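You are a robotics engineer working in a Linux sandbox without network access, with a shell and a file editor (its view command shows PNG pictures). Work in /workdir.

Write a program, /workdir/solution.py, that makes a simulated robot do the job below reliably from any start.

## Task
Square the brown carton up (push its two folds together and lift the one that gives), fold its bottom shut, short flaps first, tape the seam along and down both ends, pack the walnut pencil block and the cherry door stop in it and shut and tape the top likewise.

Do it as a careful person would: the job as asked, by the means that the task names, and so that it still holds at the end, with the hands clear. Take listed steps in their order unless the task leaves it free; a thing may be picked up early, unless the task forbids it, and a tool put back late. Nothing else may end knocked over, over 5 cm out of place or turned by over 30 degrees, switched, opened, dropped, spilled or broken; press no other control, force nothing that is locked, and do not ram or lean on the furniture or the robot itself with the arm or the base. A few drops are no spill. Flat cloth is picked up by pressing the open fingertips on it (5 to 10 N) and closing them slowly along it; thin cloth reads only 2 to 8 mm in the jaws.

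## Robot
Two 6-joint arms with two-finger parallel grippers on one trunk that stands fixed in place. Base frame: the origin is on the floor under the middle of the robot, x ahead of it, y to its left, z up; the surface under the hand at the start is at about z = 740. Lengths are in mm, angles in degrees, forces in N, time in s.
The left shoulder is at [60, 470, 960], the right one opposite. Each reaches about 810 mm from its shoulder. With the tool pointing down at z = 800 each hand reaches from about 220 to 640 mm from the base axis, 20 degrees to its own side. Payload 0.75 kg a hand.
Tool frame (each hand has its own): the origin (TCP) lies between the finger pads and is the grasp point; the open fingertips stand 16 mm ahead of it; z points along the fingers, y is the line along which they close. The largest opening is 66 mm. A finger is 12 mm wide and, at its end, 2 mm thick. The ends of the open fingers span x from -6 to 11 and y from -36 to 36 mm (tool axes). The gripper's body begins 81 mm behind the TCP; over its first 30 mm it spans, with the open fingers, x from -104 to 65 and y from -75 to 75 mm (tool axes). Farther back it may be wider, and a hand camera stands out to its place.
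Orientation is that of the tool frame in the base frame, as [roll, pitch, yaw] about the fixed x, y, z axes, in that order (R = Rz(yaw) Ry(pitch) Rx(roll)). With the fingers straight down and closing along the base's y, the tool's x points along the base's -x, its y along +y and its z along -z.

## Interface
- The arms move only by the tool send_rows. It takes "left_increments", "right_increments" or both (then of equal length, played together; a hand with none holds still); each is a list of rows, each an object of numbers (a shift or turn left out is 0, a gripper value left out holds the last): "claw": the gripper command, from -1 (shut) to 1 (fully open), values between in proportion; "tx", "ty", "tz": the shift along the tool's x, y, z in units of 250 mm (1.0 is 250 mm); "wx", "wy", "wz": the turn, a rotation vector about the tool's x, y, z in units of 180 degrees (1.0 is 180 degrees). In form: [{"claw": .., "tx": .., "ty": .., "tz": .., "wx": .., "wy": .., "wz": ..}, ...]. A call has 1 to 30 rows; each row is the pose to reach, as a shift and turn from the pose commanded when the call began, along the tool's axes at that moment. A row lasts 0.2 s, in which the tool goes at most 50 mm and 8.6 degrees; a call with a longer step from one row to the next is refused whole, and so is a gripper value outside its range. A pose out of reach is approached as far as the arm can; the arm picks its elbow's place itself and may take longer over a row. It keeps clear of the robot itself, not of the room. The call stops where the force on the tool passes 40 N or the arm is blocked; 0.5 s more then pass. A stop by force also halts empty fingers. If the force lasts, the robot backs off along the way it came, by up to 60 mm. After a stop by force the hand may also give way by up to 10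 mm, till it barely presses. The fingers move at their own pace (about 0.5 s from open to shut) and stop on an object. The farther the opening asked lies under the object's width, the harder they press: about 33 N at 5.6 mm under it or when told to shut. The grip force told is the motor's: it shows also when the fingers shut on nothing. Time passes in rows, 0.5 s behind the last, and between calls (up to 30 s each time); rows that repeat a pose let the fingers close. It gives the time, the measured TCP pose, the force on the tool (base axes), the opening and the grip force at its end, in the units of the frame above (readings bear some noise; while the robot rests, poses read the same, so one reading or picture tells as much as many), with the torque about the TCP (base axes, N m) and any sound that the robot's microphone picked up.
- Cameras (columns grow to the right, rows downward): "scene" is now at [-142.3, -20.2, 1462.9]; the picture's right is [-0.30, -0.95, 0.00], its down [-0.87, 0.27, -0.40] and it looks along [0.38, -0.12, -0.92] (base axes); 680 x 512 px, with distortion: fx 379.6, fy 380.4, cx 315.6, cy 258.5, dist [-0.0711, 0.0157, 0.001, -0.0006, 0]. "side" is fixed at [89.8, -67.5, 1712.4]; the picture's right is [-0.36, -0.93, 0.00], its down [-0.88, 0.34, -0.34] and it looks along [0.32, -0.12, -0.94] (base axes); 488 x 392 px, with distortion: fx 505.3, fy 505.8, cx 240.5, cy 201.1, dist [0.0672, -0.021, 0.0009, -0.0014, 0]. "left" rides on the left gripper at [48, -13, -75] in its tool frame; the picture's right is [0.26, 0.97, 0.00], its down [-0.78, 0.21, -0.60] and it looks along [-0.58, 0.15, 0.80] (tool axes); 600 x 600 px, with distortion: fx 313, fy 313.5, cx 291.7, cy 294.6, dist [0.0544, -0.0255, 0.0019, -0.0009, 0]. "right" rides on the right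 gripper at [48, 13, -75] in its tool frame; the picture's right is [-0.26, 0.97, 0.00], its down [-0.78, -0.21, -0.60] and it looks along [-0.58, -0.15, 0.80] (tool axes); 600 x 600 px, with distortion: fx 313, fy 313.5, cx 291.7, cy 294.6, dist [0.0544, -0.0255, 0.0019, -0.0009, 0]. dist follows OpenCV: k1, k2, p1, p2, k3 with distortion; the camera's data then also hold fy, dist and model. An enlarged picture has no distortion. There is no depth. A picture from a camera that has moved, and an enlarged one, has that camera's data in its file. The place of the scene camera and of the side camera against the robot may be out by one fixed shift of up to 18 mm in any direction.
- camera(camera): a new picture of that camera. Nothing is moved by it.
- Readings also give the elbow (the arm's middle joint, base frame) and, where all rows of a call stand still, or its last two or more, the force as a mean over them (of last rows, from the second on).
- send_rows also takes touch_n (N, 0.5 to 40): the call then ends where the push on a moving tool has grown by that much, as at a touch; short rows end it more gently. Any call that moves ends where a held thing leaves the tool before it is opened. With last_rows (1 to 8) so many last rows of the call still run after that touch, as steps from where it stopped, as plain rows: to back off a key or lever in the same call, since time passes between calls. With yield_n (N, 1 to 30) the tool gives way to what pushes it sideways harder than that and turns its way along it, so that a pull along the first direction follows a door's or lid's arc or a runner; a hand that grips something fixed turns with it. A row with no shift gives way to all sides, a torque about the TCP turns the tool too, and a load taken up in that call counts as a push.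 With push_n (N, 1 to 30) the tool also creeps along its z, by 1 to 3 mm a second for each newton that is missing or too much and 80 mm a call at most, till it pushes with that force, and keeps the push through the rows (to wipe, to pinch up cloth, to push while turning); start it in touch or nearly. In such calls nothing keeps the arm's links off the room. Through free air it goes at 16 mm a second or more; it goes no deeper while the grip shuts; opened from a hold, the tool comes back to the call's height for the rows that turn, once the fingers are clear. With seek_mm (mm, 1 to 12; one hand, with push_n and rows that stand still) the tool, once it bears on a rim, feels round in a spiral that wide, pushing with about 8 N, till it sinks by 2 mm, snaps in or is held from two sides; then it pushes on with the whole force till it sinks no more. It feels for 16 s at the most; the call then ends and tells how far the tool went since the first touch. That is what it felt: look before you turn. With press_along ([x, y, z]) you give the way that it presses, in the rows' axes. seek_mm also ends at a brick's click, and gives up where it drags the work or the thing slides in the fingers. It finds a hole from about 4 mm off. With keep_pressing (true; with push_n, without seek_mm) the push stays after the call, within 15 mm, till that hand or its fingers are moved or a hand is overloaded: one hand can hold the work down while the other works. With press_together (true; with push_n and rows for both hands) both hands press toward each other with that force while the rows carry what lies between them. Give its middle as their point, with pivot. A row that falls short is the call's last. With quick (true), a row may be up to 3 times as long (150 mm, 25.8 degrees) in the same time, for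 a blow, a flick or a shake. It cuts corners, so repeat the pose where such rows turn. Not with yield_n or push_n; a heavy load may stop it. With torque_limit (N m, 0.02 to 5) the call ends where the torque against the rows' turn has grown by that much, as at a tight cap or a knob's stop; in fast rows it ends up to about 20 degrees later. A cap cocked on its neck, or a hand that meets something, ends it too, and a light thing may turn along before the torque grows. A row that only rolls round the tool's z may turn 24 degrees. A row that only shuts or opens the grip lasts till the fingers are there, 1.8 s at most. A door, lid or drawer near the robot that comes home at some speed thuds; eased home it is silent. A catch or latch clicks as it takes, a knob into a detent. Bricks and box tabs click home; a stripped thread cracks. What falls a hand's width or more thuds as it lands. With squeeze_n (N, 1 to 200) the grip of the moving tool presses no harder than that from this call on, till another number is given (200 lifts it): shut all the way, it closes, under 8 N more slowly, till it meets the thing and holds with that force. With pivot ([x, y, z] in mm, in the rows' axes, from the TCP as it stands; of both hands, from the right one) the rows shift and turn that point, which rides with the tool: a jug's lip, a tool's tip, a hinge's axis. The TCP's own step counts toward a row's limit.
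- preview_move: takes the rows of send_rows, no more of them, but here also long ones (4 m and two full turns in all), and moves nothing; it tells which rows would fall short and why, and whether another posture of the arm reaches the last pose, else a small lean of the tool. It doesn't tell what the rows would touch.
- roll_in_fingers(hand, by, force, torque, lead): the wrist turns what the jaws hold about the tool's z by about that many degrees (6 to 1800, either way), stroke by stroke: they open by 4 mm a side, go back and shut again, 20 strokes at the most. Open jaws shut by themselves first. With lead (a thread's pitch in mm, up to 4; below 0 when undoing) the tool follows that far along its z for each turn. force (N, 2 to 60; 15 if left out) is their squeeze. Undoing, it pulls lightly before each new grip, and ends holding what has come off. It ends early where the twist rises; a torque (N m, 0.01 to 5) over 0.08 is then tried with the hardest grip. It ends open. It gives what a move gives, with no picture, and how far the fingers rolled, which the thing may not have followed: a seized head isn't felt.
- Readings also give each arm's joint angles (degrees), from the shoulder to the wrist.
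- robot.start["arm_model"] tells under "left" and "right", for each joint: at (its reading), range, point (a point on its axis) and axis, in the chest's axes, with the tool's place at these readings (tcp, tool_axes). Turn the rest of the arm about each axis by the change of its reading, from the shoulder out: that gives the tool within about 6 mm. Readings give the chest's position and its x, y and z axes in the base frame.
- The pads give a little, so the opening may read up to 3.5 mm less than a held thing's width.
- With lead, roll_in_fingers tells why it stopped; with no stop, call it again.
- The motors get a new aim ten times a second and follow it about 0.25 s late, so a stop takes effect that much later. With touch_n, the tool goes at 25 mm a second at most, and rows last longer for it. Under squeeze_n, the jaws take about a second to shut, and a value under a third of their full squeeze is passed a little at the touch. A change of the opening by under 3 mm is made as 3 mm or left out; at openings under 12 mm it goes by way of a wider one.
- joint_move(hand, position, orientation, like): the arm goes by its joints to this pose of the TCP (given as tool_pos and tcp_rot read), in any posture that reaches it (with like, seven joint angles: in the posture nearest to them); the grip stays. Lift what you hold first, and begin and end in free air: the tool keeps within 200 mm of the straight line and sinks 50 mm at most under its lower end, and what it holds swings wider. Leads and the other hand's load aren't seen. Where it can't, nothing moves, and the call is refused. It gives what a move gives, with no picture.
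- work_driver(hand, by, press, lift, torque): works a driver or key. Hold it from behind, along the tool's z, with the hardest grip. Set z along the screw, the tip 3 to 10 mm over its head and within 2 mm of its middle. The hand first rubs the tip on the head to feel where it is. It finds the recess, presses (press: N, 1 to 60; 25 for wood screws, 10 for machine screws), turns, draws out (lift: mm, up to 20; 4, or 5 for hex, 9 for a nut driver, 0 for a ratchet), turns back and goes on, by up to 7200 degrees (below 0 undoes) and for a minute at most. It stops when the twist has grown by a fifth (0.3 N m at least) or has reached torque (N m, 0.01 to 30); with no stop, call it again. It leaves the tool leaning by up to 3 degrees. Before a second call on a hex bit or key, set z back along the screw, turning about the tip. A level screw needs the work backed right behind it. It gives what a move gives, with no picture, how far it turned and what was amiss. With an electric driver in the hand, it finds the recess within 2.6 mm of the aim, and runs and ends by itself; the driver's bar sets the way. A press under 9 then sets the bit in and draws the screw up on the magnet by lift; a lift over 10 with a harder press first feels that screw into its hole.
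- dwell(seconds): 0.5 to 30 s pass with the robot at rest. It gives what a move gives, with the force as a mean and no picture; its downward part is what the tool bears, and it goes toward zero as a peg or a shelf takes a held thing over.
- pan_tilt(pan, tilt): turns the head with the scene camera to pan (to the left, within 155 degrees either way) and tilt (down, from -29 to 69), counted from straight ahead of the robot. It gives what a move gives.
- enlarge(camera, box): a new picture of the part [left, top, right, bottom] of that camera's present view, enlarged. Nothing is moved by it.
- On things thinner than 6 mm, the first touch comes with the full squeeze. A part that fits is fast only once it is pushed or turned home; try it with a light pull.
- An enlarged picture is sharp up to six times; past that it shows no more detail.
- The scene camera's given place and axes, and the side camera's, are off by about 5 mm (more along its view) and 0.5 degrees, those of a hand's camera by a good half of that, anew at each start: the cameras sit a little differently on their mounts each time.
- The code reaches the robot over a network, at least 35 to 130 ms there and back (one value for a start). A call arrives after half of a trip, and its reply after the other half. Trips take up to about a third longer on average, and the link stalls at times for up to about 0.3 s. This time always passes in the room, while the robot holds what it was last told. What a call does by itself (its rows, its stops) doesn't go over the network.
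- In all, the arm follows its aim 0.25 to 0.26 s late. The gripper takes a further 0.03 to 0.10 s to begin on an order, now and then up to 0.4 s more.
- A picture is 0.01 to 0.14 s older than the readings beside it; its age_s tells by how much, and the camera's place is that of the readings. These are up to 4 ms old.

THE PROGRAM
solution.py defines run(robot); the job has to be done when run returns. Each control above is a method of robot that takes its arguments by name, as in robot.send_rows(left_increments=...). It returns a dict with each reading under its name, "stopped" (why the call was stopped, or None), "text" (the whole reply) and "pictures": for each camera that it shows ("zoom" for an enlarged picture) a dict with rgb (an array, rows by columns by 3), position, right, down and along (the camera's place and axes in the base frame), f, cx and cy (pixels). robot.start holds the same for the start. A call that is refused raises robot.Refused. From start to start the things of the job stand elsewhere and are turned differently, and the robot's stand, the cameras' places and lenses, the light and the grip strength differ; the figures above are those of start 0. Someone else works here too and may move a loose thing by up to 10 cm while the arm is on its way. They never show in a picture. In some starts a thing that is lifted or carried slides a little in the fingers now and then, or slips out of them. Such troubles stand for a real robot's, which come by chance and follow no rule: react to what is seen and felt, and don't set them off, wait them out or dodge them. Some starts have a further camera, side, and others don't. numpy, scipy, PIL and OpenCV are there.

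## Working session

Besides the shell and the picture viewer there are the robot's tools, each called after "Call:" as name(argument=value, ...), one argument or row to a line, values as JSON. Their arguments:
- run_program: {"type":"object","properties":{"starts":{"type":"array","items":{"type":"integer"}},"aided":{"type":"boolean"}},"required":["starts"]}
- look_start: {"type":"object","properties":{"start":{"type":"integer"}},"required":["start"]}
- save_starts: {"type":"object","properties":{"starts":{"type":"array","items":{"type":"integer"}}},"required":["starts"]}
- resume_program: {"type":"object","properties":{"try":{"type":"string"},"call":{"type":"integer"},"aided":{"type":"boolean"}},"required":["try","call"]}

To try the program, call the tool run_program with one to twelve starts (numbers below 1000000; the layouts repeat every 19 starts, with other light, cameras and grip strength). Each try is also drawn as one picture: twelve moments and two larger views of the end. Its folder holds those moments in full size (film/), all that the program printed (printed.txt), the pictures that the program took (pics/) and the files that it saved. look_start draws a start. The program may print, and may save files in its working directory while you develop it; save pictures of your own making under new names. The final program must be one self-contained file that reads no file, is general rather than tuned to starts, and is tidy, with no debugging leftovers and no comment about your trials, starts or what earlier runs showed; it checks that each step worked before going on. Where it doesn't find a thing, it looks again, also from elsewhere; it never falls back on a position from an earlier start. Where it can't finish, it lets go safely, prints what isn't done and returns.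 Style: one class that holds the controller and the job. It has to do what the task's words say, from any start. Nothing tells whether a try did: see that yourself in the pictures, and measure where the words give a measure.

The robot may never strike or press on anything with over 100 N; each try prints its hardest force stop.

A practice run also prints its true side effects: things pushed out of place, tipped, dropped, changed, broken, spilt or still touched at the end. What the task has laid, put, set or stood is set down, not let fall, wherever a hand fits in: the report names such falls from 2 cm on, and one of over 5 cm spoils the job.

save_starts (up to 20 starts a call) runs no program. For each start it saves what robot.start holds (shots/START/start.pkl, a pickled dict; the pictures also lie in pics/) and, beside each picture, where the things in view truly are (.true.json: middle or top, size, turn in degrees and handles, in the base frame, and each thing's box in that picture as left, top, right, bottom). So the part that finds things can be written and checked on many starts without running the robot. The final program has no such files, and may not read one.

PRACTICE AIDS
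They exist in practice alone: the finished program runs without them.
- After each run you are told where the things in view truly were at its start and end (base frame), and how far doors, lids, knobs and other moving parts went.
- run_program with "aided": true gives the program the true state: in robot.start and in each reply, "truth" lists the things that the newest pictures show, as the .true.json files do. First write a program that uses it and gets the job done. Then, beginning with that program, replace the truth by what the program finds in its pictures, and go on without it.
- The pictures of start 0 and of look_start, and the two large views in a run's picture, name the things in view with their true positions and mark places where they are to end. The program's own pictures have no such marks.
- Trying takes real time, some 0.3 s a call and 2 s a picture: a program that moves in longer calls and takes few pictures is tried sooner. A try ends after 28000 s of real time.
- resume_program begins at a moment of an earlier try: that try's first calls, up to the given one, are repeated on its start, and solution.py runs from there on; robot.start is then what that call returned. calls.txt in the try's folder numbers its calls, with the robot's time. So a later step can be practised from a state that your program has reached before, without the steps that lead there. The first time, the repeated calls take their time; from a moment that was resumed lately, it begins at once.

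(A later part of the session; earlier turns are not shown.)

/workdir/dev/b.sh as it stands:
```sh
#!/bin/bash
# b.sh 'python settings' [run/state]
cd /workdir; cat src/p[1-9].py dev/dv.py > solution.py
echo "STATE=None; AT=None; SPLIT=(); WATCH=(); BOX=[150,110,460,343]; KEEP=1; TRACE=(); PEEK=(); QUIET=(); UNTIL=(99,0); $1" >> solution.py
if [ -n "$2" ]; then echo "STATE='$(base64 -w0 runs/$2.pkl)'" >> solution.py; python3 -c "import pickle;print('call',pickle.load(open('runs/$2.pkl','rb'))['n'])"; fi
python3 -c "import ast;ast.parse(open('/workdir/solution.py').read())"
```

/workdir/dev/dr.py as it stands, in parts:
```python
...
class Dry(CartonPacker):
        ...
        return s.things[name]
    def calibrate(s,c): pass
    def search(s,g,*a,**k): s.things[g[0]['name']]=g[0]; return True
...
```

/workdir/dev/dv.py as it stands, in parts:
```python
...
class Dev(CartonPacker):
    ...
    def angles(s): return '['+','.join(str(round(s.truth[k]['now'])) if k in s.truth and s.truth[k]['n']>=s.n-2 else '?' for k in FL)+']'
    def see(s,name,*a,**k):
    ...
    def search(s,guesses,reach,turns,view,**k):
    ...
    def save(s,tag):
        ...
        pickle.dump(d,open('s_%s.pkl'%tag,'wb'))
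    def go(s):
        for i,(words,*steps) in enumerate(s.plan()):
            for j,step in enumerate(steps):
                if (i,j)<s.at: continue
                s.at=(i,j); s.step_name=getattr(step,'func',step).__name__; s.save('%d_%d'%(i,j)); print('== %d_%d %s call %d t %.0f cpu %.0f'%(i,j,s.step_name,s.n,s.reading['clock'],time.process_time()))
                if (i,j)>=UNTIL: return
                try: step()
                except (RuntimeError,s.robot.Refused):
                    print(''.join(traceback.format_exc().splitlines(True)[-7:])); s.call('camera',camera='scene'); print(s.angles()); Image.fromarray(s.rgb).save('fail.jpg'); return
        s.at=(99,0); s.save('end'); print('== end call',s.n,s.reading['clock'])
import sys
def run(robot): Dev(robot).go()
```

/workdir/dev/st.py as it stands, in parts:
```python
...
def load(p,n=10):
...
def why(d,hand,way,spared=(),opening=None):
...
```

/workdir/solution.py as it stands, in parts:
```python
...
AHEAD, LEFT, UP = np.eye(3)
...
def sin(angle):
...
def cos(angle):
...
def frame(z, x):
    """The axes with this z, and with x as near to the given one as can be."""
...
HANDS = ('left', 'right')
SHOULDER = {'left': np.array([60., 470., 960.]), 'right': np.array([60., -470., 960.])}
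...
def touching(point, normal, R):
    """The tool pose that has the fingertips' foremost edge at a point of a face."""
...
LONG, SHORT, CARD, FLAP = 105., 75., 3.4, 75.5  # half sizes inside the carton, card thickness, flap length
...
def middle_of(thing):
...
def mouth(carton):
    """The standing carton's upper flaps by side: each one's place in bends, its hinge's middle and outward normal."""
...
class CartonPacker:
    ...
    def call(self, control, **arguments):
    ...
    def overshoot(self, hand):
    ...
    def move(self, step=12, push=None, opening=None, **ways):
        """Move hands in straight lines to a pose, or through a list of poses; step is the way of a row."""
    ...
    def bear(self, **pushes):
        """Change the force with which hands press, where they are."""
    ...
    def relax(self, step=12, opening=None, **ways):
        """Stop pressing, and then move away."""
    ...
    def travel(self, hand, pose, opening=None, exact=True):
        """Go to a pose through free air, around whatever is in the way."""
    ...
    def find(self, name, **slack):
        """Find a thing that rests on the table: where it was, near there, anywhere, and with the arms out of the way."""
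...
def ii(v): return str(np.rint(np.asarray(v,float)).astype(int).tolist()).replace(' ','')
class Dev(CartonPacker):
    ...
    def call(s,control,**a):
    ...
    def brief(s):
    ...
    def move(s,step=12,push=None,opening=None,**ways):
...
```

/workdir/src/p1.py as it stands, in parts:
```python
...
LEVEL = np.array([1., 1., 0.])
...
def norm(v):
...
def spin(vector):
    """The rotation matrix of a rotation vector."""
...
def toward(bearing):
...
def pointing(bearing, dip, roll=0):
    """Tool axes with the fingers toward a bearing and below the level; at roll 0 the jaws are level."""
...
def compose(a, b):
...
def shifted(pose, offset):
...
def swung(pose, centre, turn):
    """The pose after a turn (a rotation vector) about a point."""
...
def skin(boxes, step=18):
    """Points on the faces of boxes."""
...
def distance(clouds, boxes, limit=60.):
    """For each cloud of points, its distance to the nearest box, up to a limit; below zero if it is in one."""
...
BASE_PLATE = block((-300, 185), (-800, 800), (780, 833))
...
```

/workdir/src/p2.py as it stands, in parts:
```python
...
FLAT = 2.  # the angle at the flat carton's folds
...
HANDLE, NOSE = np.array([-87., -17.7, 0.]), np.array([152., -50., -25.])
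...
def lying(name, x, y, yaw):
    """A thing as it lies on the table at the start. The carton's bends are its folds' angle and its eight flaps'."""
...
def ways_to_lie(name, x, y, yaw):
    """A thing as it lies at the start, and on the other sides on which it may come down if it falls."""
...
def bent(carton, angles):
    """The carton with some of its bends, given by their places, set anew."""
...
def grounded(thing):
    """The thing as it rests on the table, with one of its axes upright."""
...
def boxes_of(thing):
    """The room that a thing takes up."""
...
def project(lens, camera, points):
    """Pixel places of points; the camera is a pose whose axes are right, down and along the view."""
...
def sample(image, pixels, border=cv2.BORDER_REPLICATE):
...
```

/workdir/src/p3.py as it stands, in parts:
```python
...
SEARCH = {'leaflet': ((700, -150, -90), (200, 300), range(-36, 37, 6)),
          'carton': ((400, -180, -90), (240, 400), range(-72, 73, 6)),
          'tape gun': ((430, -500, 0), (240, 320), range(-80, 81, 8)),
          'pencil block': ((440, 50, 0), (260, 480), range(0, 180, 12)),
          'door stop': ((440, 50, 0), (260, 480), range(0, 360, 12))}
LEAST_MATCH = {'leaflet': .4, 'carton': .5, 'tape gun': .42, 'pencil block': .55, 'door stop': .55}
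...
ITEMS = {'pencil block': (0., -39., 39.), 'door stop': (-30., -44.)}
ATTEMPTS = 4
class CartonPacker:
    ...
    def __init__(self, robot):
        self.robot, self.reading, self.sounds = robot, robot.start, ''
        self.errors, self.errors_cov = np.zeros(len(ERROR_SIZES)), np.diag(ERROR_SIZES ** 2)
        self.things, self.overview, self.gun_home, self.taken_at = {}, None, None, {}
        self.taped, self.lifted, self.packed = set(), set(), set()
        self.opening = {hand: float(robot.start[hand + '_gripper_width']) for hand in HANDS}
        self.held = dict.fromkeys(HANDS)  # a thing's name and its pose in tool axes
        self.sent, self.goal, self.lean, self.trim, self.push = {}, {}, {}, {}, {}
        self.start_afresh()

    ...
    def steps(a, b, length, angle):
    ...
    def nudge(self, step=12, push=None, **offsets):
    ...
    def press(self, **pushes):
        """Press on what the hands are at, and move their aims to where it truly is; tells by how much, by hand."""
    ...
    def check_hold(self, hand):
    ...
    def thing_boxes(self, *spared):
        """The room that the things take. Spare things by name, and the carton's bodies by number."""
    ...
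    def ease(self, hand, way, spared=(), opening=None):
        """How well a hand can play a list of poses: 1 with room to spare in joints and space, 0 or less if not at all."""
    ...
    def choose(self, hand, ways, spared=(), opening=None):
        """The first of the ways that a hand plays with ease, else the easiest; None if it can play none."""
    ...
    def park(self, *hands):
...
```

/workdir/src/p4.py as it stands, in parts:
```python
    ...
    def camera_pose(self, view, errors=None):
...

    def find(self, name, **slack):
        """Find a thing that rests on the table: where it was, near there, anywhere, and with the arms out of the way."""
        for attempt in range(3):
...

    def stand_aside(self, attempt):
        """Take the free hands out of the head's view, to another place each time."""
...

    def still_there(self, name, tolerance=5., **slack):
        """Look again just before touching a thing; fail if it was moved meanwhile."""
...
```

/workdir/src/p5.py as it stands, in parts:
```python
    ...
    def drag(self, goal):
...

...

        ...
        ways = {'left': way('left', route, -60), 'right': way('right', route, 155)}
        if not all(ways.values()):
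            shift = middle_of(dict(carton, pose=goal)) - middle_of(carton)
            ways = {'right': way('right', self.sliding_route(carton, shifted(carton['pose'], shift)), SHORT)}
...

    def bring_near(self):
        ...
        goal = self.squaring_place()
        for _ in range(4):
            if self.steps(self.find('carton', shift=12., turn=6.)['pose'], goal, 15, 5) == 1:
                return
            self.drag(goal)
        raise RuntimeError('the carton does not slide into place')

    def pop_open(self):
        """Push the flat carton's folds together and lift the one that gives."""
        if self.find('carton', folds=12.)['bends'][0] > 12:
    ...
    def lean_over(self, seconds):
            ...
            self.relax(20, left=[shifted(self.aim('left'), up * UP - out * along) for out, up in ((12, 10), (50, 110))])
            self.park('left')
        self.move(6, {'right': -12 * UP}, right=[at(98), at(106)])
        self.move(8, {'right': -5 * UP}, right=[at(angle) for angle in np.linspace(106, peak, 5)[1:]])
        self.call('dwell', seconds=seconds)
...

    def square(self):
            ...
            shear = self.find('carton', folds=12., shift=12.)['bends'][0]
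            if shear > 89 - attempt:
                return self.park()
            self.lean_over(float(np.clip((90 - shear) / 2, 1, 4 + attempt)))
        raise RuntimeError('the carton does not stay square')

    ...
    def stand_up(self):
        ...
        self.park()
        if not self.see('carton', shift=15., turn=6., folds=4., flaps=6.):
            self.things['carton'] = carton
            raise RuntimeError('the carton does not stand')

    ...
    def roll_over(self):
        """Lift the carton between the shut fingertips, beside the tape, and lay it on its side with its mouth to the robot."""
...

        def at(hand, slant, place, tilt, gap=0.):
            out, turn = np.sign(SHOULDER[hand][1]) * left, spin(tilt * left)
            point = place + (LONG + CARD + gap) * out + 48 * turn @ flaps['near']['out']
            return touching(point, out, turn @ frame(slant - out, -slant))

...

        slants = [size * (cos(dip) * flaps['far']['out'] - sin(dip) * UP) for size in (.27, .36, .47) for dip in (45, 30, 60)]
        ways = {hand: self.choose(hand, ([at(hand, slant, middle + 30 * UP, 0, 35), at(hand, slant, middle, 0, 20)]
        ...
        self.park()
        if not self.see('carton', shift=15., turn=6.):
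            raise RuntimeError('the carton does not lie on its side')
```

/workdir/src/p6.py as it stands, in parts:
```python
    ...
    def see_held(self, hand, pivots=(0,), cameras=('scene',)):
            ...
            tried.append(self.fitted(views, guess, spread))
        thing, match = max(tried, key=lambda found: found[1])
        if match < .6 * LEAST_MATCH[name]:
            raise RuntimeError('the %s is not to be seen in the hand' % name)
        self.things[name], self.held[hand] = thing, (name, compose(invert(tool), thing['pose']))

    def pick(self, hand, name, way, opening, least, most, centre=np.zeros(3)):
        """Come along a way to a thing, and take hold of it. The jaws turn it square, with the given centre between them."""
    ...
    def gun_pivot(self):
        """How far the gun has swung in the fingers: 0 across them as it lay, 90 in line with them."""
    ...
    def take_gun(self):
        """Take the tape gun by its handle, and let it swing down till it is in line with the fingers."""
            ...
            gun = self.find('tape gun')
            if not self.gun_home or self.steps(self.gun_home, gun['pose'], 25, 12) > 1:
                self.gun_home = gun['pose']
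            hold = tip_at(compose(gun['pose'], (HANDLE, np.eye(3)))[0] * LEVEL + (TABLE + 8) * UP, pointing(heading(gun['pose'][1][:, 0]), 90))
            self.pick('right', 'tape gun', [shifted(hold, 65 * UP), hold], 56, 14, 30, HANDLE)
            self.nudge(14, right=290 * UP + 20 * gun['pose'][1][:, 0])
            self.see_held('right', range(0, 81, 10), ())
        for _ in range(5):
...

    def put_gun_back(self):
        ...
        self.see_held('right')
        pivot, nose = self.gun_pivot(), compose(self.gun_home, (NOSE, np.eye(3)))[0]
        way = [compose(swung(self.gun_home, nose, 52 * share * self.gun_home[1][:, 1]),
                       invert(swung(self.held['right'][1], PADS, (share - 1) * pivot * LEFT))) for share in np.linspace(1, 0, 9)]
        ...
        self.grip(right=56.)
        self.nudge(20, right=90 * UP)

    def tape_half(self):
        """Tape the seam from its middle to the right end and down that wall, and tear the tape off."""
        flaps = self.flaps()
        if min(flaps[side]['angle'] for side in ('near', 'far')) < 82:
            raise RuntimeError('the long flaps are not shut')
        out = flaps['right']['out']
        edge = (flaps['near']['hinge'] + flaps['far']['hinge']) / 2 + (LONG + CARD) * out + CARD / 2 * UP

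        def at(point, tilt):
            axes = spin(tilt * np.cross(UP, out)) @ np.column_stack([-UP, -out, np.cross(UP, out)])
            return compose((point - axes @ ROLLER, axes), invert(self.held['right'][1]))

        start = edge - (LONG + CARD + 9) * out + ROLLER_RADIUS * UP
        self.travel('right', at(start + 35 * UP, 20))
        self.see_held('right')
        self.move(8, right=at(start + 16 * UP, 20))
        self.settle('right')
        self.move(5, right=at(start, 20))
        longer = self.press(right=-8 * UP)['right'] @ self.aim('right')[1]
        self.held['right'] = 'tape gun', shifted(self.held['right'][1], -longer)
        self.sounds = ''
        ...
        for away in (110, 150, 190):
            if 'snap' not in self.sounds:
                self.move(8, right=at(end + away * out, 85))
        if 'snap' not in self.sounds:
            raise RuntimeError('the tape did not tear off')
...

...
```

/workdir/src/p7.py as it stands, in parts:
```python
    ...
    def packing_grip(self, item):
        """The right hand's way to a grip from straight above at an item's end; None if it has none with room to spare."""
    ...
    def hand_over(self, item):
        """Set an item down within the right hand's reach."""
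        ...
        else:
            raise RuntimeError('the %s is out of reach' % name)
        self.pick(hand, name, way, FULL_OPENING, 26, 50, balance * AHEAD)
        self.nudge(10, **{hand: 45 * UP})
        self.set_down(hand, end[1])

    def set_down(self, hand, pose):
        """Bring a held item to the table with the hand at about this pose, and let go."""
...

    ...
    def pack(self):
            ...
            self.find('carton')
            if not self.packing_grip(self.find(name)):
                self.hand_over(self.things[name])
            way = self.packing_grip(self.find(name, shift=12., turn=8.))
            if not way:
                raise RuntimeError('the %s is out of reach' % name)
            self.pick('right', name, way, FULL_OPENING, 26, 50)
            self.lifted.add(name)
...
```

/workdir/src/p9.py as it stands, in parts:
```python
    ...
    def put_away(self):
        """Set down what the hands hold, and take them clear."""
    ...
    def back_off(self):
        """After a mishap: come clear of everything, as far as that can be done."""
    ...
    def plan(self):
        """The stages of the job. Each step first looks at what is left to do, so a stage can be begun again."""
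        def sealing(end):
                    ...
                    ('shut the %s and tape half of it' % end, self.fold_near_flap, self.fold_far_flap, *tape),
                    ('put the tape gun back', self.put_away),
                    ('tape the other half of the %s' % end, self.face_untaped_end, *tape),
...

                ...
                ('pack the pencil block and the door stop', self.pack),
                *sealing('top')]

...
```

```bash
cd /workdir; cat > dev/x1.py <<'E'
def run(robot):
    s=Dev(robot); s.step_name='x'; s.see0=s.see
    import io,contextlib
    for near,z,spread,opening,force,skew,sg in ((48,0,45,0,15,15,-1),(48,0,45,0,15,22,-1),(48,0,45,0,15,8,-1),(0,0,45,0,15,15,-1),(48,0,45,0,15,15,1),(48,0,45,0,15,28,1),(20,0,45,66,15,15,-1),(20,0,45,66,15,28,1),(48,0,90,0,15,28,1),(48,0,90,0,15,28,-1),(48,0,45,0,15,15,-1)):
        with contextlib.redirect_stdout(io.StringIO()): carton=s.find('carton',shift=12.,turn=6.)
        middle,flaps=middle_of(carton),mouth(carton); left=flaps['left']['out']; tag='near %d spread %d open %d skew %d x %d'%(near,spread,opening,skew,sg)
        slant=cos(spread)*flaps['far']['out']-sin(spread)*UP
        def at(hand,gap,up):
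            out=np.sign(SHOULDER[hand][1])*left
            return touching(middle+(LONG+CARD+gap)*out+near*flaps['near']['out']+(z+up)*UP,out,frame(sin(skew)*slant-cos(skew)*out,sg*slant))
        try:
            for h in HANDS: s.travel(h,at(h,20,0),opening)
            s.move(8,**{h:at(h,0,0) for h in HANDS}); s.bear(left=-force*left,right=force*left)
            s.move(8,**{h:at(h,0,16) for h in HANDS}); s.call('enlarge',camera='scene',box=BOX)
            print(tag,*['%s o%s F%s'%(h[0],ii(s.overshoot(h)),ii(s.reading[h+'_ft_force'])) for h in HANDS],s.brief())
            s.move(8,**{h:at(h,0,0) for h in HANDS}); s.relax(10,**{h:at(h,20,0) for h in HANDS})
        except RuntimeError as e: print(tag,e)
E
dev/b.sh "WATCH=('carton',)" 071_start10/s_11_0; cat dev/x1.py >> solution.py
```

```text
call 555
```

Call:
resume_program(
  try="071_start10",
  call=555,
  aided=true,
)

```text
start 10: the program ran to its end; ended at 1285 s after 124 calls; force stops 0; side effects: none; picture: runs/076_start10/film.png
truly, at the start (base frame, mm): brown carton middle [396.0, -148.0, 742.0], turned -96.0 degrees; walnut pencil block middle [483.0, 112.0, 759.0], turned 60.0 degrees; brown carton inside top [351.0, -143.0, 818.0], turned -96.0 degrees; cherry door stop middle [347.0, 109.0, 757.0], turned 14.0 degrees; brown carton back wall middle [381.0, -297.0, 751.0], turned to 178.0 degrees (shut 90.0, open 0.0); brown carton left wall middle [399.0, -118.0, 748.0], turned to 2.0 degrees (shut 90.0, open 0.0); brown carton left bottom flap middle [314.0, -109.0, 748.0], turned to 0.0 degrees (shut 90.0, open 0.0); brown carton back bottom flap middle [293.0, -288.0, 751.0], turned to 0.0 degrees (shut 90.0, open 0.0); brown carton front bottom flap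 middle [307.0, -139.0, 742.0], turned to 0.0 degrees (shut 90.0, open 0.0); brown carton back top flap middle [469.0, -306.0, 751.0], turned to 0.0 degrees (shut 90.0, open 0.0); brown carton left top flap middle [483.0, -126.0, 748.0], turned to 0.0 degrees (shut 90.0, open 0.0); brown carton front top flap middle [484.0, -156.0, 742.0], turned to 0.0 degrees (shut 90.0, open 0.0); carton leaflet middle [714.0, -190.0, 873.0], turned -99.0 degrees; red tape gun middle [428.0, -499.0, 769.0], turned -1.0 degrees; blue buffing cloth middle [601.0, 355.0, 758.0], its own corners [[492.0, 326.0, 741.0], [600.0, 352.0, 741.0], [721.0, 422.0, 741.0], [624.0, 291.0, 741.0]], 26% lying open
truly, at the end (base frame, mm): brown carton middle [482.0, -154.0, 866.0], turned 96.0 degrees; walnut pencil block middle [483.0, 112.0, 759.0], turned 60.0 degrees; brown carton inside top [405.0, -161.0, 911.0], turned 96.0 degrees; cherry door stop middle [347.0, 109.0, 757.0], turned 14.0 degrees; brown carton right wall middle [394.0, -53.0, 866.0], turned to 88.7 degrees (shut 90.0, open 0.0); brown carton left wall middle [415.0, -266.0, 866.0], turned to 88.7 degrees (shut 90.0, open 0.0); brown carton right top flap middle [395.0, -53.0, 782.0], turned to -0.0 degrees (shut 90.0, open 0.0); brown carton right bottom flap middle [398.0, -92.0, 913.0], turned to 89.9 degrees (shut 90.0, open 0.0); brown carton left top flap middle [415.0, -266.0, 782.0], turned to 0.0 degrees (shut 90.0, open 0.0); brown carton left bottom flap middle [413.0, -228.0, 913.0], turned to 89.9 degrees (shut 90.0, open 0.0); brown carton back wall middle [328.0, -166.0, 866.0], turned to 91.3 degrees (shut 90.0, open 0.0); brown carton back bottom flap middle [366.0, -162.0, 917.0], turned to 90.2 degrees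 (shut 90.0, open 0.0); brown carton back top flap middle [329.0, -166.0, 778.0], turned to 0.4 degrees (shut 90.0, open 0.0); brown carton front bottom flap middle [444.0, -158.0, 917.0], turned to 90.2 degrees (shut 90.0, open 0.0); red tape gun middle [436.0, -499.0, 769.0], turned -1.0 degrees; carton leaflet middle [714.0, -190.0, 873.0], turned -99.0 degrees
truly, parts that move: brown carton back wall turns from 90 (shut) to 0 (open) degrees: 178 at the start, 91.3 to 178 on the way, 91.3 at the end; brown carton left wall turns from 90 (shut) to 0 (open) degrees: 2 at the start, 2 to 88.7 on the way, 88.7 at the end; brown carton left bottom flap turns from 90 (shut) to 0 (open) degrees: 0 at the start, 0 to 90 on the way, 89.9 at the end; brown carton back bottom flap turns from 90 (shut) to 0 (open) degrees: 0 at the start, 0 to 90.3 on the way, 90.2 at the end; brown carton front bottom flap turns from 90 (shut) to 0 (open) degrees: 0 at the start, 0 to 90.3 on the way, 90.2 at the end; brown carton back top flap turns from 90 (shut) to 0 (open) degrees: 0 at the start, 0 to 1.1 on the way, 0.4 at the end; brown carton left top flap turns from 90 (shut) to 0 (open) degrees: 0 at the start, 0 to 0 on the way, 0 at the end; brown carton front top flap turns from 90 (shut) to 0 (open) degrees: 0 at the start, 0 to 0 on the way, 0 at the end
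near 48 spread 45 open 0 skew 15 x -1 l o[1,-1,1] F[1,10,-4] r o[0,-2,-1] F[3,-13,-4] [468,-142,880] y96 t89
near 48 spread 45 open 0 skew 22 x -1 l o[3,-1,1] F[1,12,-4] r o[-1,-1,-1] F[3,-14,-4] [471,-143,882] y96 t90
near 48 spread 45 open 0 skew 8 x -1 the left hand finds no free way
near 0 spread 45 open 0 skew 15 x -1 l o[-1,-2,-2] F[1,11,-4] r o[-1,-1,-1] F[4,-13,-3] [473,-142,881] y97 t90
near 48 spread 45 open 0 skew 15 x 1 l o[2,-1,-2] F[1,11,-4] r o[-2,-1,-1] F[3,-14,-4] [475,-145,882] y97 t90
near 48 spread 45 open 0 skew 28 x 1 l o[2,-2,2] F[0,13,-3] r o[-1,-1,0] F[2,-14,-3] [477,-146,866] y97 t90
near 20 spread 45 open 66 skew 15 x -1 the right hand finds no free way
near 20 spread 45 open 66 skew 28 x 1 l o[2,-2,1] F[0,13,-4] r o[-2,0,0] F[4,-15,-2] [479,-146,866] y97 t90
near 48 spread 90 open 0 skew 28 x 1 l o[2,-2,-2] F[-3,16,-2] r o[-1,0,1] F[2,-14,-2] [480,-148,866] y97 t90
near 48 spread 90 open 0 skew 28 x -1 l o[5,-2,3] F[-1,14,-3] r o[0,-1,1] F[2,-13,-2] [481,-152,866] y96 t90
near 48 spread 45 open 0 skew 15 x -1 the right hand finds no free way
```

```bash
cd /workdir; cat > dev/h3.py <<'E'
exec(open('/workdir/dev/st.py').read())
d=load('071_start10/s_11_0'); old=d.choose
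def ch(hand,ways,spared=(),opening=None):
    ways=list(ways); print(hand,[round(float(d.ease(hand,w,spared,opening)),2) for w in ways]); print('  ',[why(d,hand,w,spared,opening) for w in ways[:3]]); return old(hand,ways,spared,opening)
d.choose=ch; d.roll_over()
E
python3 dev/h3.py
```

```text
left [0.16, -0.48, -0.48, 0.69, 0.16, 0.15, 0.87, -0.04, 0.93]
   ['lee [122,25,57,22,40,90] room 4', 'lee [121,27,57,16,39,106] room -5', 'lee [123,23,59,28,41,76] room -5']
right [-0.23, 0.38, -0.07, 0.21, 0.67, 0.42, 0.81, 0.72, 1.0]
   ['lee [167,31,44,81,28,92] room -1', 'lee [167,33,43,77,32,106] room 8', 'lee [167,28,46,85,24,77] room 0']
```

```bash
cd /workdir; python3 - <<'E'
p=open('src/p5.py').read()
p=p.replace("def at(hand, slant, place, tilt, gap=0.):","def at(hand, axes, place, tilt, gap=0.):").replace("turn @ frame(slant - out, -slant))","turn @ axes)")
a=p.index("        slants = [size"); b=p.index("        if not all(ways.values()):\n            raise RuntimeError('the carton cannot be rolled")
p=p[:a]+'''        # The fingertips only hold if they meet the walls nearly square
        slants = [size * (cos(dip) * flaps['far']['out'] - sin(dip) * UP) for size in (.27, .34) for dip in (45, 30, 60)]
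        ways = {hand: self.choose(hand, ([at(hand, axes, middle + 30 * UP, 0, 35), at(hand, axes, middle, 0, 20)]
                                         + [at(hand, axes, *stage) for stage in stages]
                                         + [at(hand, axes, end, 90, 22), at(hand, axes, end + 50 * UP, 90, 40)]
                                         for slant in slants for roll in (0, 180, 40, -40, 140, -140)
                                         for axes in [frame(slant - np.sign(SHOULDER[hand][1]) * left, slant) @ spin(roll * UP)]),
                                  ('carton', 'arm'), 0) for hand in HANDS}
'''+p[b:]
open('src/p5.py','w').write(p)
E
python3 dev/h3.py | grep -v lee
dev/b.sh "TRACE=('roll_over','pack'); SPLIT=(); PEEK=('lower_in','set_down','hand_over','pack'); WATCH=('door stop','pencil block'); UNTIL=(13,0)" 071_start10/s_11_0
```

```text
left [-1.0, 0.16, -1.0, -1.0, -0.92, -1.09, -1.0, -0.48, -1.0, -1.0, -1.15, -0.98, -1.0, -0.48, -1.0, 1.0, -0.88, -1.09, -1.0, 0.57, -1.0, -1.0, -0.7, -0.82, -1.0, 0.01, -1.0, -1.0, -1.14, -0.49, -1.0, 0.01, -1.0, 1.0, -0.49, -1.1]
right [-1.0, -0.23, 0.56, -1.0, -1.04, 0.91, -1.0, 0.38, -1.0, -1.0, -1.34, 0.57, -1.0, -0.07, 1.0, -1.0, -0.93, 1.0, -1.0, 0.12, 0.54, -1.0, -1.17, 1.0, -1.0, 0.61, -1.0, -1.0, -0.8, 0.83, -1.0, 0.3, 1.0, -1.0, -1.02, 1.0]
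call 555
```

Call:
resume_program(
  try="071_start10",
  call=555,
  aided=true,
)

```text
start 10: the program ran to its end; ended at 1173 s after 65 calls; force stops 0; side effects: none; picture: runs/077_start10/film.png
truly, at the start (base frame, mm): brown carton middle [396.0, -148.0, 742.0], turned -96.0 degrees; walnut pencil block middle [483.0, 112.0, 759.0], turned 60.0 degrees; brown carton inside top [351.0, -143.0, 818.0], turned -96.0 degrees; cherry door stop middle [347.0, 109.0, 757.0], turned 14.0 degrees; brown carton back wall middle [381.0, -297.0, 751.0], turned to 178.0 degrees (shut 90.0, open 0.0); brown carton left wall middle [399.0, -118.0, 748.0], turned to 2.0 degrees (shut 90.0, open 0.0); brown carton left bottom flap middle [314.0, -109.0, 748.0], turned to 0.0 degrees (shut 90.0, open 0.0); brown carton back bottom flap middle [293.0, -288.0, 751.0], turned to 0.0 degrees (shut 90.0, open 0.0); brown carton front bottom flap middle [307.0, -139.0, 742.0], turned to 0.0 degrees (shut 90.0, open 0.0); brown carton back top flap middle [469.0, -306.0, 751.0], turned to 0.0 degrees (shut 90.0, open 0.0); brown carton left top flap middle [483.0, -126.0, 748.0], turned to 0.0 degrees (shut 90.0, open 0.0); brown carton front top flap middle [484.0, -156.0, 742.0], turned to 0.0 degrees (shut 90.0, open 0.0); carton leaflet middle [714.0, -190.0, 873.0], turned -99.0 degrees; red tape gun middle [428.0, -499.0, 769.0], turned -1.0 degrees; blue buffing cloth middle [601.0, 355.0, 758.0], its own corners [[492.0, 326.0, 741.0], [600.0, 352.0, 741.0], [721.0, 422.0, 741.0], [624.0, 291.0, 741.0]], 26% lying open
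truly, at the end (base frame, mm): brown carton middle [313.0, -151.0, 792.0], turned 89.0 degrees; walnut pencil block middle [483.0, 112.0, 759.0], turned 60.0 degrees; cherry door stop middle [250.0, -69.0, 757.0], turned -106.0 degrees; brown carton right top flap middle [391.0, -43.0, 877.0], turned to -0.0 degrees (shut 90.0, open 0.0); brown carton right wall middle [392.0, -43.0, 792.0], turned to 88.7 degrees (shut 90.0, open 0.0); brown carton right bottom flap middle [392.0, -82.0, 746.0], turned to 90.0 degrees (shut 90.0, open 0.0); brown carton front top flap middle [314.0, -151.0, 881.0], turned to 0.8 degrees (shut 90.0, open 0.0); brown carton front bottom flap middle [351.0, -151.0, 742.0], turned to 90.3 degrees (shut 90.0, open 0.0); brown carton back wall middle [467.0, -150.0, 792.0], turned to 91.3 degrees (shut 90.0, open 0.0); brown carton back top flap middle [467.0, -150.0, 881.0], turned to 0.0 degrees (shut 90.0, open 0.0); brown carton left top flap middle [388.0, -257.0, 877.0], turned to 0.0 degrees (shut 90.0, open 0.0); brown carton left wall middle [388.0, -257.0, 792.0], turned to 88.7 degrees (shut 90.0, open 0.0); blue buffing cloth middle [601.0, 355.0, 758.0], its own corners [[492.0, 326.0, 741.0], [600.0, 352.0, 741.0], [721.0, 422.0, 741.0], [624.0, 291.0, 741.0]], 26% lying open
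truly, parts that move: brown carton back wall turns from 90 (shut) to 0 (open) degrees: 178 at the start, 91.3 to 178 on the way, 91.3 at the end; brown carton left wall turns from 90 (shut) to 0 (open) degrees: 2 at the start, 2 to 88.7 on the way, 88.7 at the end; brown carton left bottom flap turns from 90 (shut) to 0 (open) degrees: 0 at the start, 0 to 90 on the way, 90 at the end; brown carton back bottom flap turns from 90 (shut) to 0 (open) degrees: 0 at the start, 0 to 90.3 on the way, 90.3 at the end; brown carton front bottom flap turns from 90 (shut) to 0 (open) degrees: 0 at the start, 0 to 90.3 on the way, 90.3 at the end; brown carton back top flap turns from 90 (shut) to 0 (open) degrees: 0 at the start, -12.6 to 1.1 on the way, 0 at the end; brown carton left top flap turns from 90 (shut) to 0 (open) degrees: 0 at the start, 0 to 0 on the way, 0 at the end; brown carton front top flap turns from 90 (shut) to 0 (open) degrees: 0 at the start, 0 to 0.8 on the way, 0.8 at the end
l_over:33 L[344,-42,862] o[3,0,2] F[-4,19,1] w0 R[363,-260,862] o[1,0,1] F[2,-16,0] w0 
    567 roll_over:34 L[344,-44,881] o[4,-1,1] F[1,14,-4] w0 R[360,-262,880] o[-1,-1,0] F[4,-16,-4] w0 
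  568 see carton 0.71 at [399,-149,886] yaw 95 bends [89,93,91,90,111,2,1,1,0] true [89,90,90,90,90,?,0,0,0] err [8,1,2] [7,1,0]
    569 roll_over:40 L[379,-46,872] o[0,-4,5] F[-6,18,1] w0 R[404,-263,871] o[5,-2,3] F[-2,-15,6] w0 
    570 roll_over:42 L[380,-45,871] o[1,-3,4] F[0,2,0] w0 R[402,-262,868] o[3,-2,0] F[-2,0,3] w0 
    571 roll_over:42 L[373,-5,919] o[-2,-2,2] F[3,-2,-3] w0 R[402,-300,917] o[-2,0,0] F[1,0,-2] w0 
  575 see carton 0.84 at [395,-154,818] yaw 96 bends [89,93,91,90,111,2,1,0,0] true [89,90,90,90,90,?,0,0,0] err [11,1,-1] [9,0,-1]
== 11_1 stand_up call 575 t 1078 cpu 2
  576 see carton 0.84 at [395,-154,818] yaw 96 bends [89,93,91,90,111,2,1,0,0] true [89,?,?,90,?,?,?,0,0] err [11,1,-1] [9,0,-1]
  583 see carton 0.86 at [394,-154,819] yaw 96 bends [89,93,91,90,111,2,1,0,0] true [89,90,90,90,90,1,0,0,0] err [10,1,0] [8,0,-1]
  592 see carton 0.84 at [398,-149,793] yaw 89 bends [89,93,91,90,111,-1,0,1,0] true [89,90,90,90,90,1,0,0,0] err [9,1,2] [8,0,1]
== 12_0 pack call 592 t 1118 cpu 4
  593 see carton 0.84 at [398,-150,793] yaw 89 bends [89,93,91,90,111,-1,0,1,-1] true [89,?,?,?,?,?,?,0,0] err [9,1,2] [8,0,1]
  594 see door stop 0.96 at [355,109,757] yaw 14 err [8,0,0] 0 tilt 0/0
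  598 see door stop 0.95 at [355,109,757] yaw 14 err [8,0,0] 0 tilt 0/0
    599 pick:4 L[328,103,752] o[-1,1,-1] F[0,0,1] w66 
    600 pick:6 L[328,102,752] o[0,0,-1] F[0,-1,8] w37 
    602 hand_over:17 L[328,102,796] o[0,0,-2] F[1,0,-4] w37 [348,109,802] y14 t0 [483,112,759] y60 t0
    607 set_down:7 L[276,47,752] o[-2,0,0] F[0,0,2] w37 [257,18,757] y-106 t0 [483,112,759] y60 t0
    609 set_down:9 L[275,48,749] o[-2,1,-2] F[-2,4,2] w66 [257,18,757] y-106 t0 [483,112,759] y60 t0
    611 set_down:9 L[276,44,828] o[-1,-2,1] F[0,-1,-3] w66 [257,18,757] y-106 t0 [483,112,759] y60 t0
  613 see door stop 0.94 at [266,17,757] yaw -105 err [9,-1,0] 0 tilt 0/0
  619 see door stop 0.04 FAIL at [269,16,757] yaw -105 err [19,85,0] 0 tilt 0/0
    ~~~~~~~~~^^^^^^^^^^^^^^^^^^^^^^^^^^^^^^^^^^^^^^^^^^
  File "solution.py", line 1510, in pick
    self.still_there(name)
    ~~~~~~~~~~~~~~~~^^^^^^
  File "solution.py", line 1002, in still_there
    raise RuntimeError('the %s is no longer where it was' % name)
RuntimeError: the door stop is no longer where it was

[89,90,90,90,90,1,0,0,0]
```

```bash
cd /workdir; python3 - <<'E'
p=open('src/p4.py').read()
a=p.index("    def find(self"); b=p.index("    def stand_aside")
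p=p[:a]+'''    def guesses_of(self, name):
        """How a known thing may now lie, apart from a shift and a turn: the carton may have sprung or rolled."""
        thing = grounded(self.things[name])
        if name != 'carton':
            return [thing]
        if not self.squared:
            return [thing] + [bent(thing, {0: shear}) for shear in (FLAT, 20, 40, 60, 80, 100)]
        return [grounded(dict(thing, pose=swung(thing['pose'], middle_of(thing), roll * thing['pose'][1][:, 0]))) for roll in (0, 90, -90, 180)]

    def find(self, name, **slack):
        """Find a thing that rests on the table: where it was, near there, anywhere, and with the arms out of the way."""
        for attempt in range(3):
            known, (place, reach, turns) = name in self.things, SEARCH[name]
            if known and self.see(name, **slack):
                return self.things[name]
            view = self.view('scene')
            if not known:
                self.search([lying(name, *place)], reach, turns, view, **slack)
            elif not self.search(self.guesses_of(name), (150, 150), range(-48, 49, 8), view, **slack) and name != 'carton':
                self.search(ways_to_lie(name, *place), reach, range(0, 360, 12), view, **slack)
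            if name in self.things and self.see(name, **slack):
                return self.things[name]
            self.stand_aside(attempt)
        raise RuntimeError('the %s is not to be seen' % name)

'''+p[b:]
p=p.replace("""        thing, match = max(tried, key=lambda found: found[1])
        if match >= LEAST_MATCH[name]:
            self.things[name] = thing
        return match >= LEAST_MATCH[name]

    def guesses_of""","""        thing, match = max(tried, key=lambda found: found[1])
        if match >= LEAST_MATCH[name]:
            self.things[name] = thing
        return match >= LEAST_MATCH[name]

    def guesses_of""")
open('src/p4.py','w').write(p)
p=open('src/p3.py').read()
p=p.replace("""self.things, self.overview, self.gun_home, self.taken_at = {}, None, None, {}
        self.taped, self.lifted, self.packed = set(), set(), set()""","""self.things, self.overview, self.taken_at = {}, None, {}
        self.gun_home, self.gun_out = None, False
        self.squared, self.taped, self.lifted, self.packed = False, set(), set(), set()""")
open('src/p3.py','w').write(p)
p=open('src/p5.py').read()
p=p.replace("""            if shear > 89 - attempt:
                return self.park()""","""            if shear > 89 - attempt:
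                self.squared = True
                return self.park()""")
p=p.replace("""        if not self.see('carton', shift=15., turn=6., folds=4., flaps=6.):
            self.things['carton'] = carton
            raise RuntimeError('the carton does not stand')""","""        if abs(self.find('carton', shift=15., turn=6., folds=4.)['pose'][1][2, 1]) < .7:
            raise RuntimeError('the carton does not stand')""")
p=p.replace("""        if not self.see('carton', shift=15., turn=6.):
            raise RuntimeError('the carton does not lie on its side')""","""        if self.find('carton', shift=15., turn=6.)['pose'][1][2, 1] < -.7:
            raise RuntimeError('the carton did not roll over')""")
open('src/p5.py','w').write(p)
p=open('src/p6.py').read()
p=p.replace("""            if not self.gun_home or self.steps(self.gun_home, gun['pose'], 25, 12) > 1:
                self.gun_home = gun['pose']
""","""            if not self.gun_home or not self.gun_out and self.steps(self.gun_home, gun['pose'], 30, 15) > 1:
                self.gun_home = gun['pose']  # if someone has moved it, that is its place now
""")
p=p.replace("""            self.nudge(14, right=290 * UP + 20 * gun['pose'][1][:, 0])
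""","""            self.gun_out = True
            self.nudge(14, right=290 * UP + 20 * gun['pose'][1][:, 0])
            self.check_hold('right')
""")
p=p.replace("""        pivot, nose = self.gun_pivot(), compose(self.gun_home, (NOSE, np.eye(3)))[0]
""","""        upside_down = self.held['right'][1][1][1, 1] < 0
        pivot, nose = self.gun_pivot() - 180 * upside_down, compose(self.gun_home, (NOSE, np.eye(3)))[0]
""")
p=p.replace("""        self.nudge(20, right=90 * UP)

""","""        self.nudge(20, right=90 * UP)

    def return_gun(self):
        for _ in range(3):
            self.put_away()
            if self.steps(self.find('tape gun', shift=12., turn=6.)['pose'], self.gun_home, 30, 15) == 1:
                self.gun_out = False
                return
            self.take_gun()
        raise RuntimeError('the tape gun is not in its place')

    def check_tape(self, *ends):
        \"\"\"See that the long flaps stay shut, and that the tape, yellower than the card, lies on both of them.\"\"\"
        flaps = self.flaps()
        view, middle = self.view('scene', self.things['carton']), (flaps['near']['hinge'] + flaps['far']['hinge']) / 2
        for end in ends:
            points = middle + np.outer(np.arange(0, 96, 5), flaps[end]['out']) + np.outer((-8, 8, -50, 50), flaps['far']['out'])[:, None]
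            yellow = sample(view['log'], project(view['lens'], self.camera_pose(view), points))[..., 2]
            if (yellow[:2] - np.median(yellow[2:]) > .15).mean() < .85 or flaps['far']['angle'] < 80:
                raise RuntimeError('the tape does not hold the seam')

""",1)
p=p.replace("""        if 'snap' not in self.sounds:
            raise RuntimeError('the tape did not tear off')
""","")
p=p.replace("""        self.park('left')
        self.taped.add(""","""        self.park('left')
        self.check_tape('right')
        self.taped.add(""")
open('src/p6.py','w').write(p)
p=open('src/p9.py').read()
p=p.replace("('put the tape gun back', self.put_away)","('put the tape gun back', self.return_gun)")
p=p.replace("*sealing('top')]","*sealing('top'),\n                ('leave the top sealed', functools.partial(self.check_tape, 'left', 'right'))]")
open('src/p9.py','w').write(p)
p=open('src/p7.py').read()
p=p.replace("""        else:
            raise RuntimeError('the %s is out of reach' % name)
        self.pick(hand, name, way, FULL""","""        else:
            return self.slide_out(item)
        self.pick(hand, name, way, FULL""")
p=p.replace("    def set_down(self",'''    def slide_out(self, item):
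        """Pull an item that no hand can take toward the open table, under the shut fingertips."""
        name, (position, R) = item['name'], item['pose']
        cloud, others = skin(boxes_of(item)), self.thing_boxes(name) + [BASE_PLATE]

        def merit(shift):
            room = distance([cloud + share * shift for share in np.linspace(0, 1, 8)], others, 80.)
            return room[-1] - .4 * norm((position + shift - (330, 110, 0)) * LEVEL) - 500 * (room.min() < min(room[0], 12) - 4)

        shift = max((far * toward(bearing) for bearing in range(0, 360, 15) for far in (60, 110)), key=merit)
        top = position + min(ITEMS[name][0] * 1.4, 0) * R[:, 0] + 18 * UP
        for hand in HANDS:
            way = self.choose(hand, ([touching(point, UP, pointing(bearing, dip)) for point in (top + 40 * UP, top, top + shift, top + shift + 40 * UP)]
                                     for dip in (80, 68, 55, 42) for bearing in range(-150, 151, 20)), (name, 'table'), 0)
            if way:
                break
        else:
            raise RuntimeError('the %s is out of reach' % name)
        self.travel(hand, way[0], 0)
        self.still_there(name)
        self.move(8, **{hand: way[1]})
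        felt = self.press(**{hand: -9 * UP})[hand]
        self.move(8, **{hand: shifted(way[2], felt)})
        self.things[name] = dict(item, pose=shifted(item['pose'], shift))
        self.relax(**{hand: way[3]})
        self.park(hand)

    def set_down(self''')
p=p.replace("""            if not self.packing_grip(self.find(name)):
                self.hand_over(self.things[name])
            way = self.packing_grip(self.find(name, shift=12., turn=8.))
            if not way:
                raise RuntimeError('the %s is out of reach' % name)
""","""            for _ in range(4):
                way = self.packing_grip(self.find(name, shift=12., turn=8.))
                if way:
                    break
                self.hand_over(self.things[name])
            else:
                raise RuntimeError('the %s does not come within reach' % name)
""")
open('src/p7.py','w').write(p)
p=open('dev/dv.py').read()
a=p.index("    def go(s):"); b=p.index("import sys\n")
p=p[:a]+'''    def go(s):
        fails=0
        for i,(words,*steps) in enumerate(s.plan()):
            for attempt in range(ATTEMPTS):
                try:
                    for j,step in enumerate(steps):
                        if (i,j)<s.at: continue
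                        s.at=(i,j); s.step_name=getattr(step,'func',step).__name__; s.save('%d_%d%s'%(i,j,'abcd'[attempt].strip('a'))); print('== %d_%d %s call %d t %.0f cpu %.0f'%(i,j,s.step_name,s.n,s.reading['clock'],time.process_time()))
                        if (i,j)>=UNTIL: return
                        step()
                    break
                except (RuntimeError,s.robot.Refused) as e:
                    s.call('camera',camera='scene'); Image.fromarray(s.rgb).save('fail%04d.jpg'%s.n); fails+=1
                    s.log.append('!! %d %d_%d %s %s %s'%(s.n,i,j,str(e)[:90],' '.join('%s:%d'%(t.name,t.lineno) for t in traceback.extract_tb(e.__traceback__)[1:4]),s.angles())); print(s.log[-1])
                    s.at=(i,0); s.save('fail%d'%s.n)
                    if fails>FAILS: return
                    s.step_name='back_off'; s.back_off()
            else: return
        s.at=(99,0); s.save('end')
    def report(s):
        print('\\n'*3+'.'*1500); print(*s.log,sep='\\n'); print('== end at',s.at,'call',s.n,'t %.0f'%s.reading['clock'])
import sys
def run(robot):
    d=Dev(robot); d.log=[]
    try: d.go()
    except Exception: d.log.append(traceback.format_exc()[-700:])
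    d.report()
'''
open('dev/dv.py','w').write(p)
E
sed -i 's/AT=None;/AT=None; FAILS=9;/' dev/b.sh
sed -i 's/    def calibrate(s,c): pass/    def calibrate(s,c): pass\n    def check_tape(s,*a): pass/' dev/dr.py
python3 - <<'E'
import pickle
for t in('12_0',):
    f='/workdir/runs/077_start10/s_%s.pkl'%t; d=pickle.load(open(f,'rb')); d['squared']=True; pickle.dump(d,open(f,'wb'))
E
dev/b.sh "TRACE=('pack',); QUIET=('pick','set_down','hand_over'); PEEK=('lower_in','slide_out','pack'); WATCH=('door stop','pencil block'); FAILS=2; UNTIL=(13,0)" 077_start10/s_12_0
```

```text
call 592
```

Call:
resume_program(
  try="077_start10",
  call=592,
  aided=true,
)

```text
start 10: the program ran to its end; ended at 1431 s after 149 calls; force stops 0; side effects: none; picture: runs/078_start10/film.png
truly, at the start (base frame, mm): brown carton middle [396.0, -148.0, 742.0], turned -96.0 degrees; walnut pencil block middle [483.0, 112.0, 759.0], turned 60.0 degrees; brown carton inside top [351.0, -143.0, 818.0], turned -96.0 degrees; cherry door stop middle [347.0, 109.0, 757.0], turned 14.0 degrees; brown carton back wall middle [381.0, -297.0, 751.0], turned to 178.0 degrees (shut 90.0, open 0.0); brown carton left wall middle [399.0, -118.0, 748.0], turned to 2.0 degrees (shut 90.0, open 0.0); brown carton left bottom flap middle [314.0, -109.0, 748.0], turned to 0.0 degrees (shut 90.0, open 0.0); brown carton back bottom flap middle [293.0, -288.0, 751.0], turned to 0.0 degrees (shut 90.0, open 0.0); brown carton front bottom flap middle [307.0, -139.0, 742.0], turned to 0.0 degrees (shut 90.0, open 0.0); brown carton back top flap middle [469.0, -306.0, 751.0], turned to 0.0 degrees (shut 90.0, open 0.0); brown carton left top flap middle [483.0, -126.0, 748.0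], turned to 0.0 degrees (shut 90.0, open 0.0); brown carton front top flap middle [484.0, -156.0, 742.0], turned to 0.0 degrees (shut 90.0, open 0.0); carton leaflet middle [714.0, -190.0, 873.0], turned -99.0 degrees; red tape gun middle [428.0, -499.0, 769.0], turned -1.0 degrees; blue buffing cloth middle [601.0, 355.0, 758.0], its own corners [[492.0, 326.0, 741.0], [600.0, 352.0, 741.0], [721.0, 422.0, 741.0], [624.0, 291.0, 741.0]], 26% lying open
truly, at the end (base frame, mm): brown carton middle [313.0, -151.0, 792.0], turned 89.0 degrees; walnut pencil block middle [401.0, -169.0, 765.0], turned -3.0 degrees; cherry door stop middle [393.0, -127.0, 763.0], turned -180.0 degrees; red tape gun middle [436.0, -499.0, 769.0], turned -1.0 degrees; brown carton left top flap middle [388.0, -257.0, 877.0], turned to 0.0 degrees (shut 90.0, open 0.0); blue buffing cloth middle [601.0, 355.0, 758.0], its own corners [[492.0, 326.0, 741.0], [600.0, 352.0, 741.0], [721.0, 422.0, 741.0], [624.0, 291.0, 741.0]], 26% lying open; brown carton right top flap middle [391.0, -43.0, 877.0], turned to -0.0 degrees (shut 90.0, open 0.0); brown carton left wall middle [388.0, -257.0, 792.0], turned to 88.7 degrees (shut 90.0, open 0.0); brown carton right wall middle [392.0, -43.0, 792.0], turned to 88.7 degrees (shut 90.0, open 0.0)
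truly, parts that move: brown carton back wall turns from 90 (shut) to 0 (open) degrees: 178 at the start, 91.3 to 178 on the way, 91.3 at the end; brown carton left wall turns from 90 (shut) to 0 (open) degrees: 2 at the start, 2 to 88.7 on the way, 88.7 at the end; brown carton left bottom flap turns from 90 (shut) to 0 (open) degrees: 0 at the start, 0 to 90 on the way, 89.9 at the end; brown carton back bottom flap turns from 90 (shut) to 0 (open) degrees: 0 at the start, 0 to 90.3 on the way, 90.3 at the end; brown carton front bottom flap turns from 90 (shut) to 0 (open) degrees: 0 at the start, 0 to 90.3 on the way, 90.3 at the end; brown carton back top flap turns from 90 (shut) to 0 (open) degrees: 0 at the start, -12.6 to 1.1 on the way, 0 at the end; brown carton left top flap turns from 90 (shut) to 0 (open) degrees: 0 at the start, 0 to 0 on the way, 0 at the end; brown carton front top flap turns from 90 (shut) to 0 (open) degrees: 0 at the start, 0 to 0.8 on the way, 0.8 at the end
ends [89,93,91,91,111,-15,0,0,0] true [89,90,90,90,90,1,0,0,0] err [9,1,2] [9,0,0]
    727 lower_in:12 R[443,-167,833] o[1,-3,0] F[-1,0,1] w43 [393,-127,763] y180 t8 [397,-168,812] y-1 t24
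    732 lower_in:14 R[442,-169,807] o[0,1,3] F[0,0,2] w43 [393,-127,763] y180 t8 [396,-171,786] y-1 t23
    734 lower_in:17 R[442,-171,806] o[1,0,2] F[1,1,2] w66 [393,-127,763] y-180 t8 [401,-169,765] y-3 t6
    736 lower_in:18 R[438,-162,1006] o[-3,2,0] F[1,1,-2] w66 [393,-127,763] y-180 t8 [401,-169,765] y-3 t6
  737 see carton 0.74 at [399,-149,793] yaw 88 bends [89,93,91,91,111,-15,0,0,0] true [89,90,90,90,90,1,0,0,0] err [9,1,1] [9,0,0]
  739 search pencil block 0.81 at [418,-168,766] yaw 176 err [17,1,1] 0 tilt 1/6
== 13_0 crease_short_flaps call 741 t 1430 cpu 25



............................................................................................................................................................................................................................................................................................................................................................................................................................................................................................................................................................................................................................................................................................................................................................................................................................................................................................................................................................................................................................................................................................................................................................................................................................................................................................................................................................................................................................................................................................................................................................
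!! 621 12_0 the door stop is no longer where it was pack:1760 pick:1520 still_there:1012 [89,90,90,90,90,1,0,0,0]
!! 675 12_0 the door stop is not in the carton pack:1765 [89,90,90,90,90,1,0,0,0]
== end at (13, 0) call 741 t 1430
```

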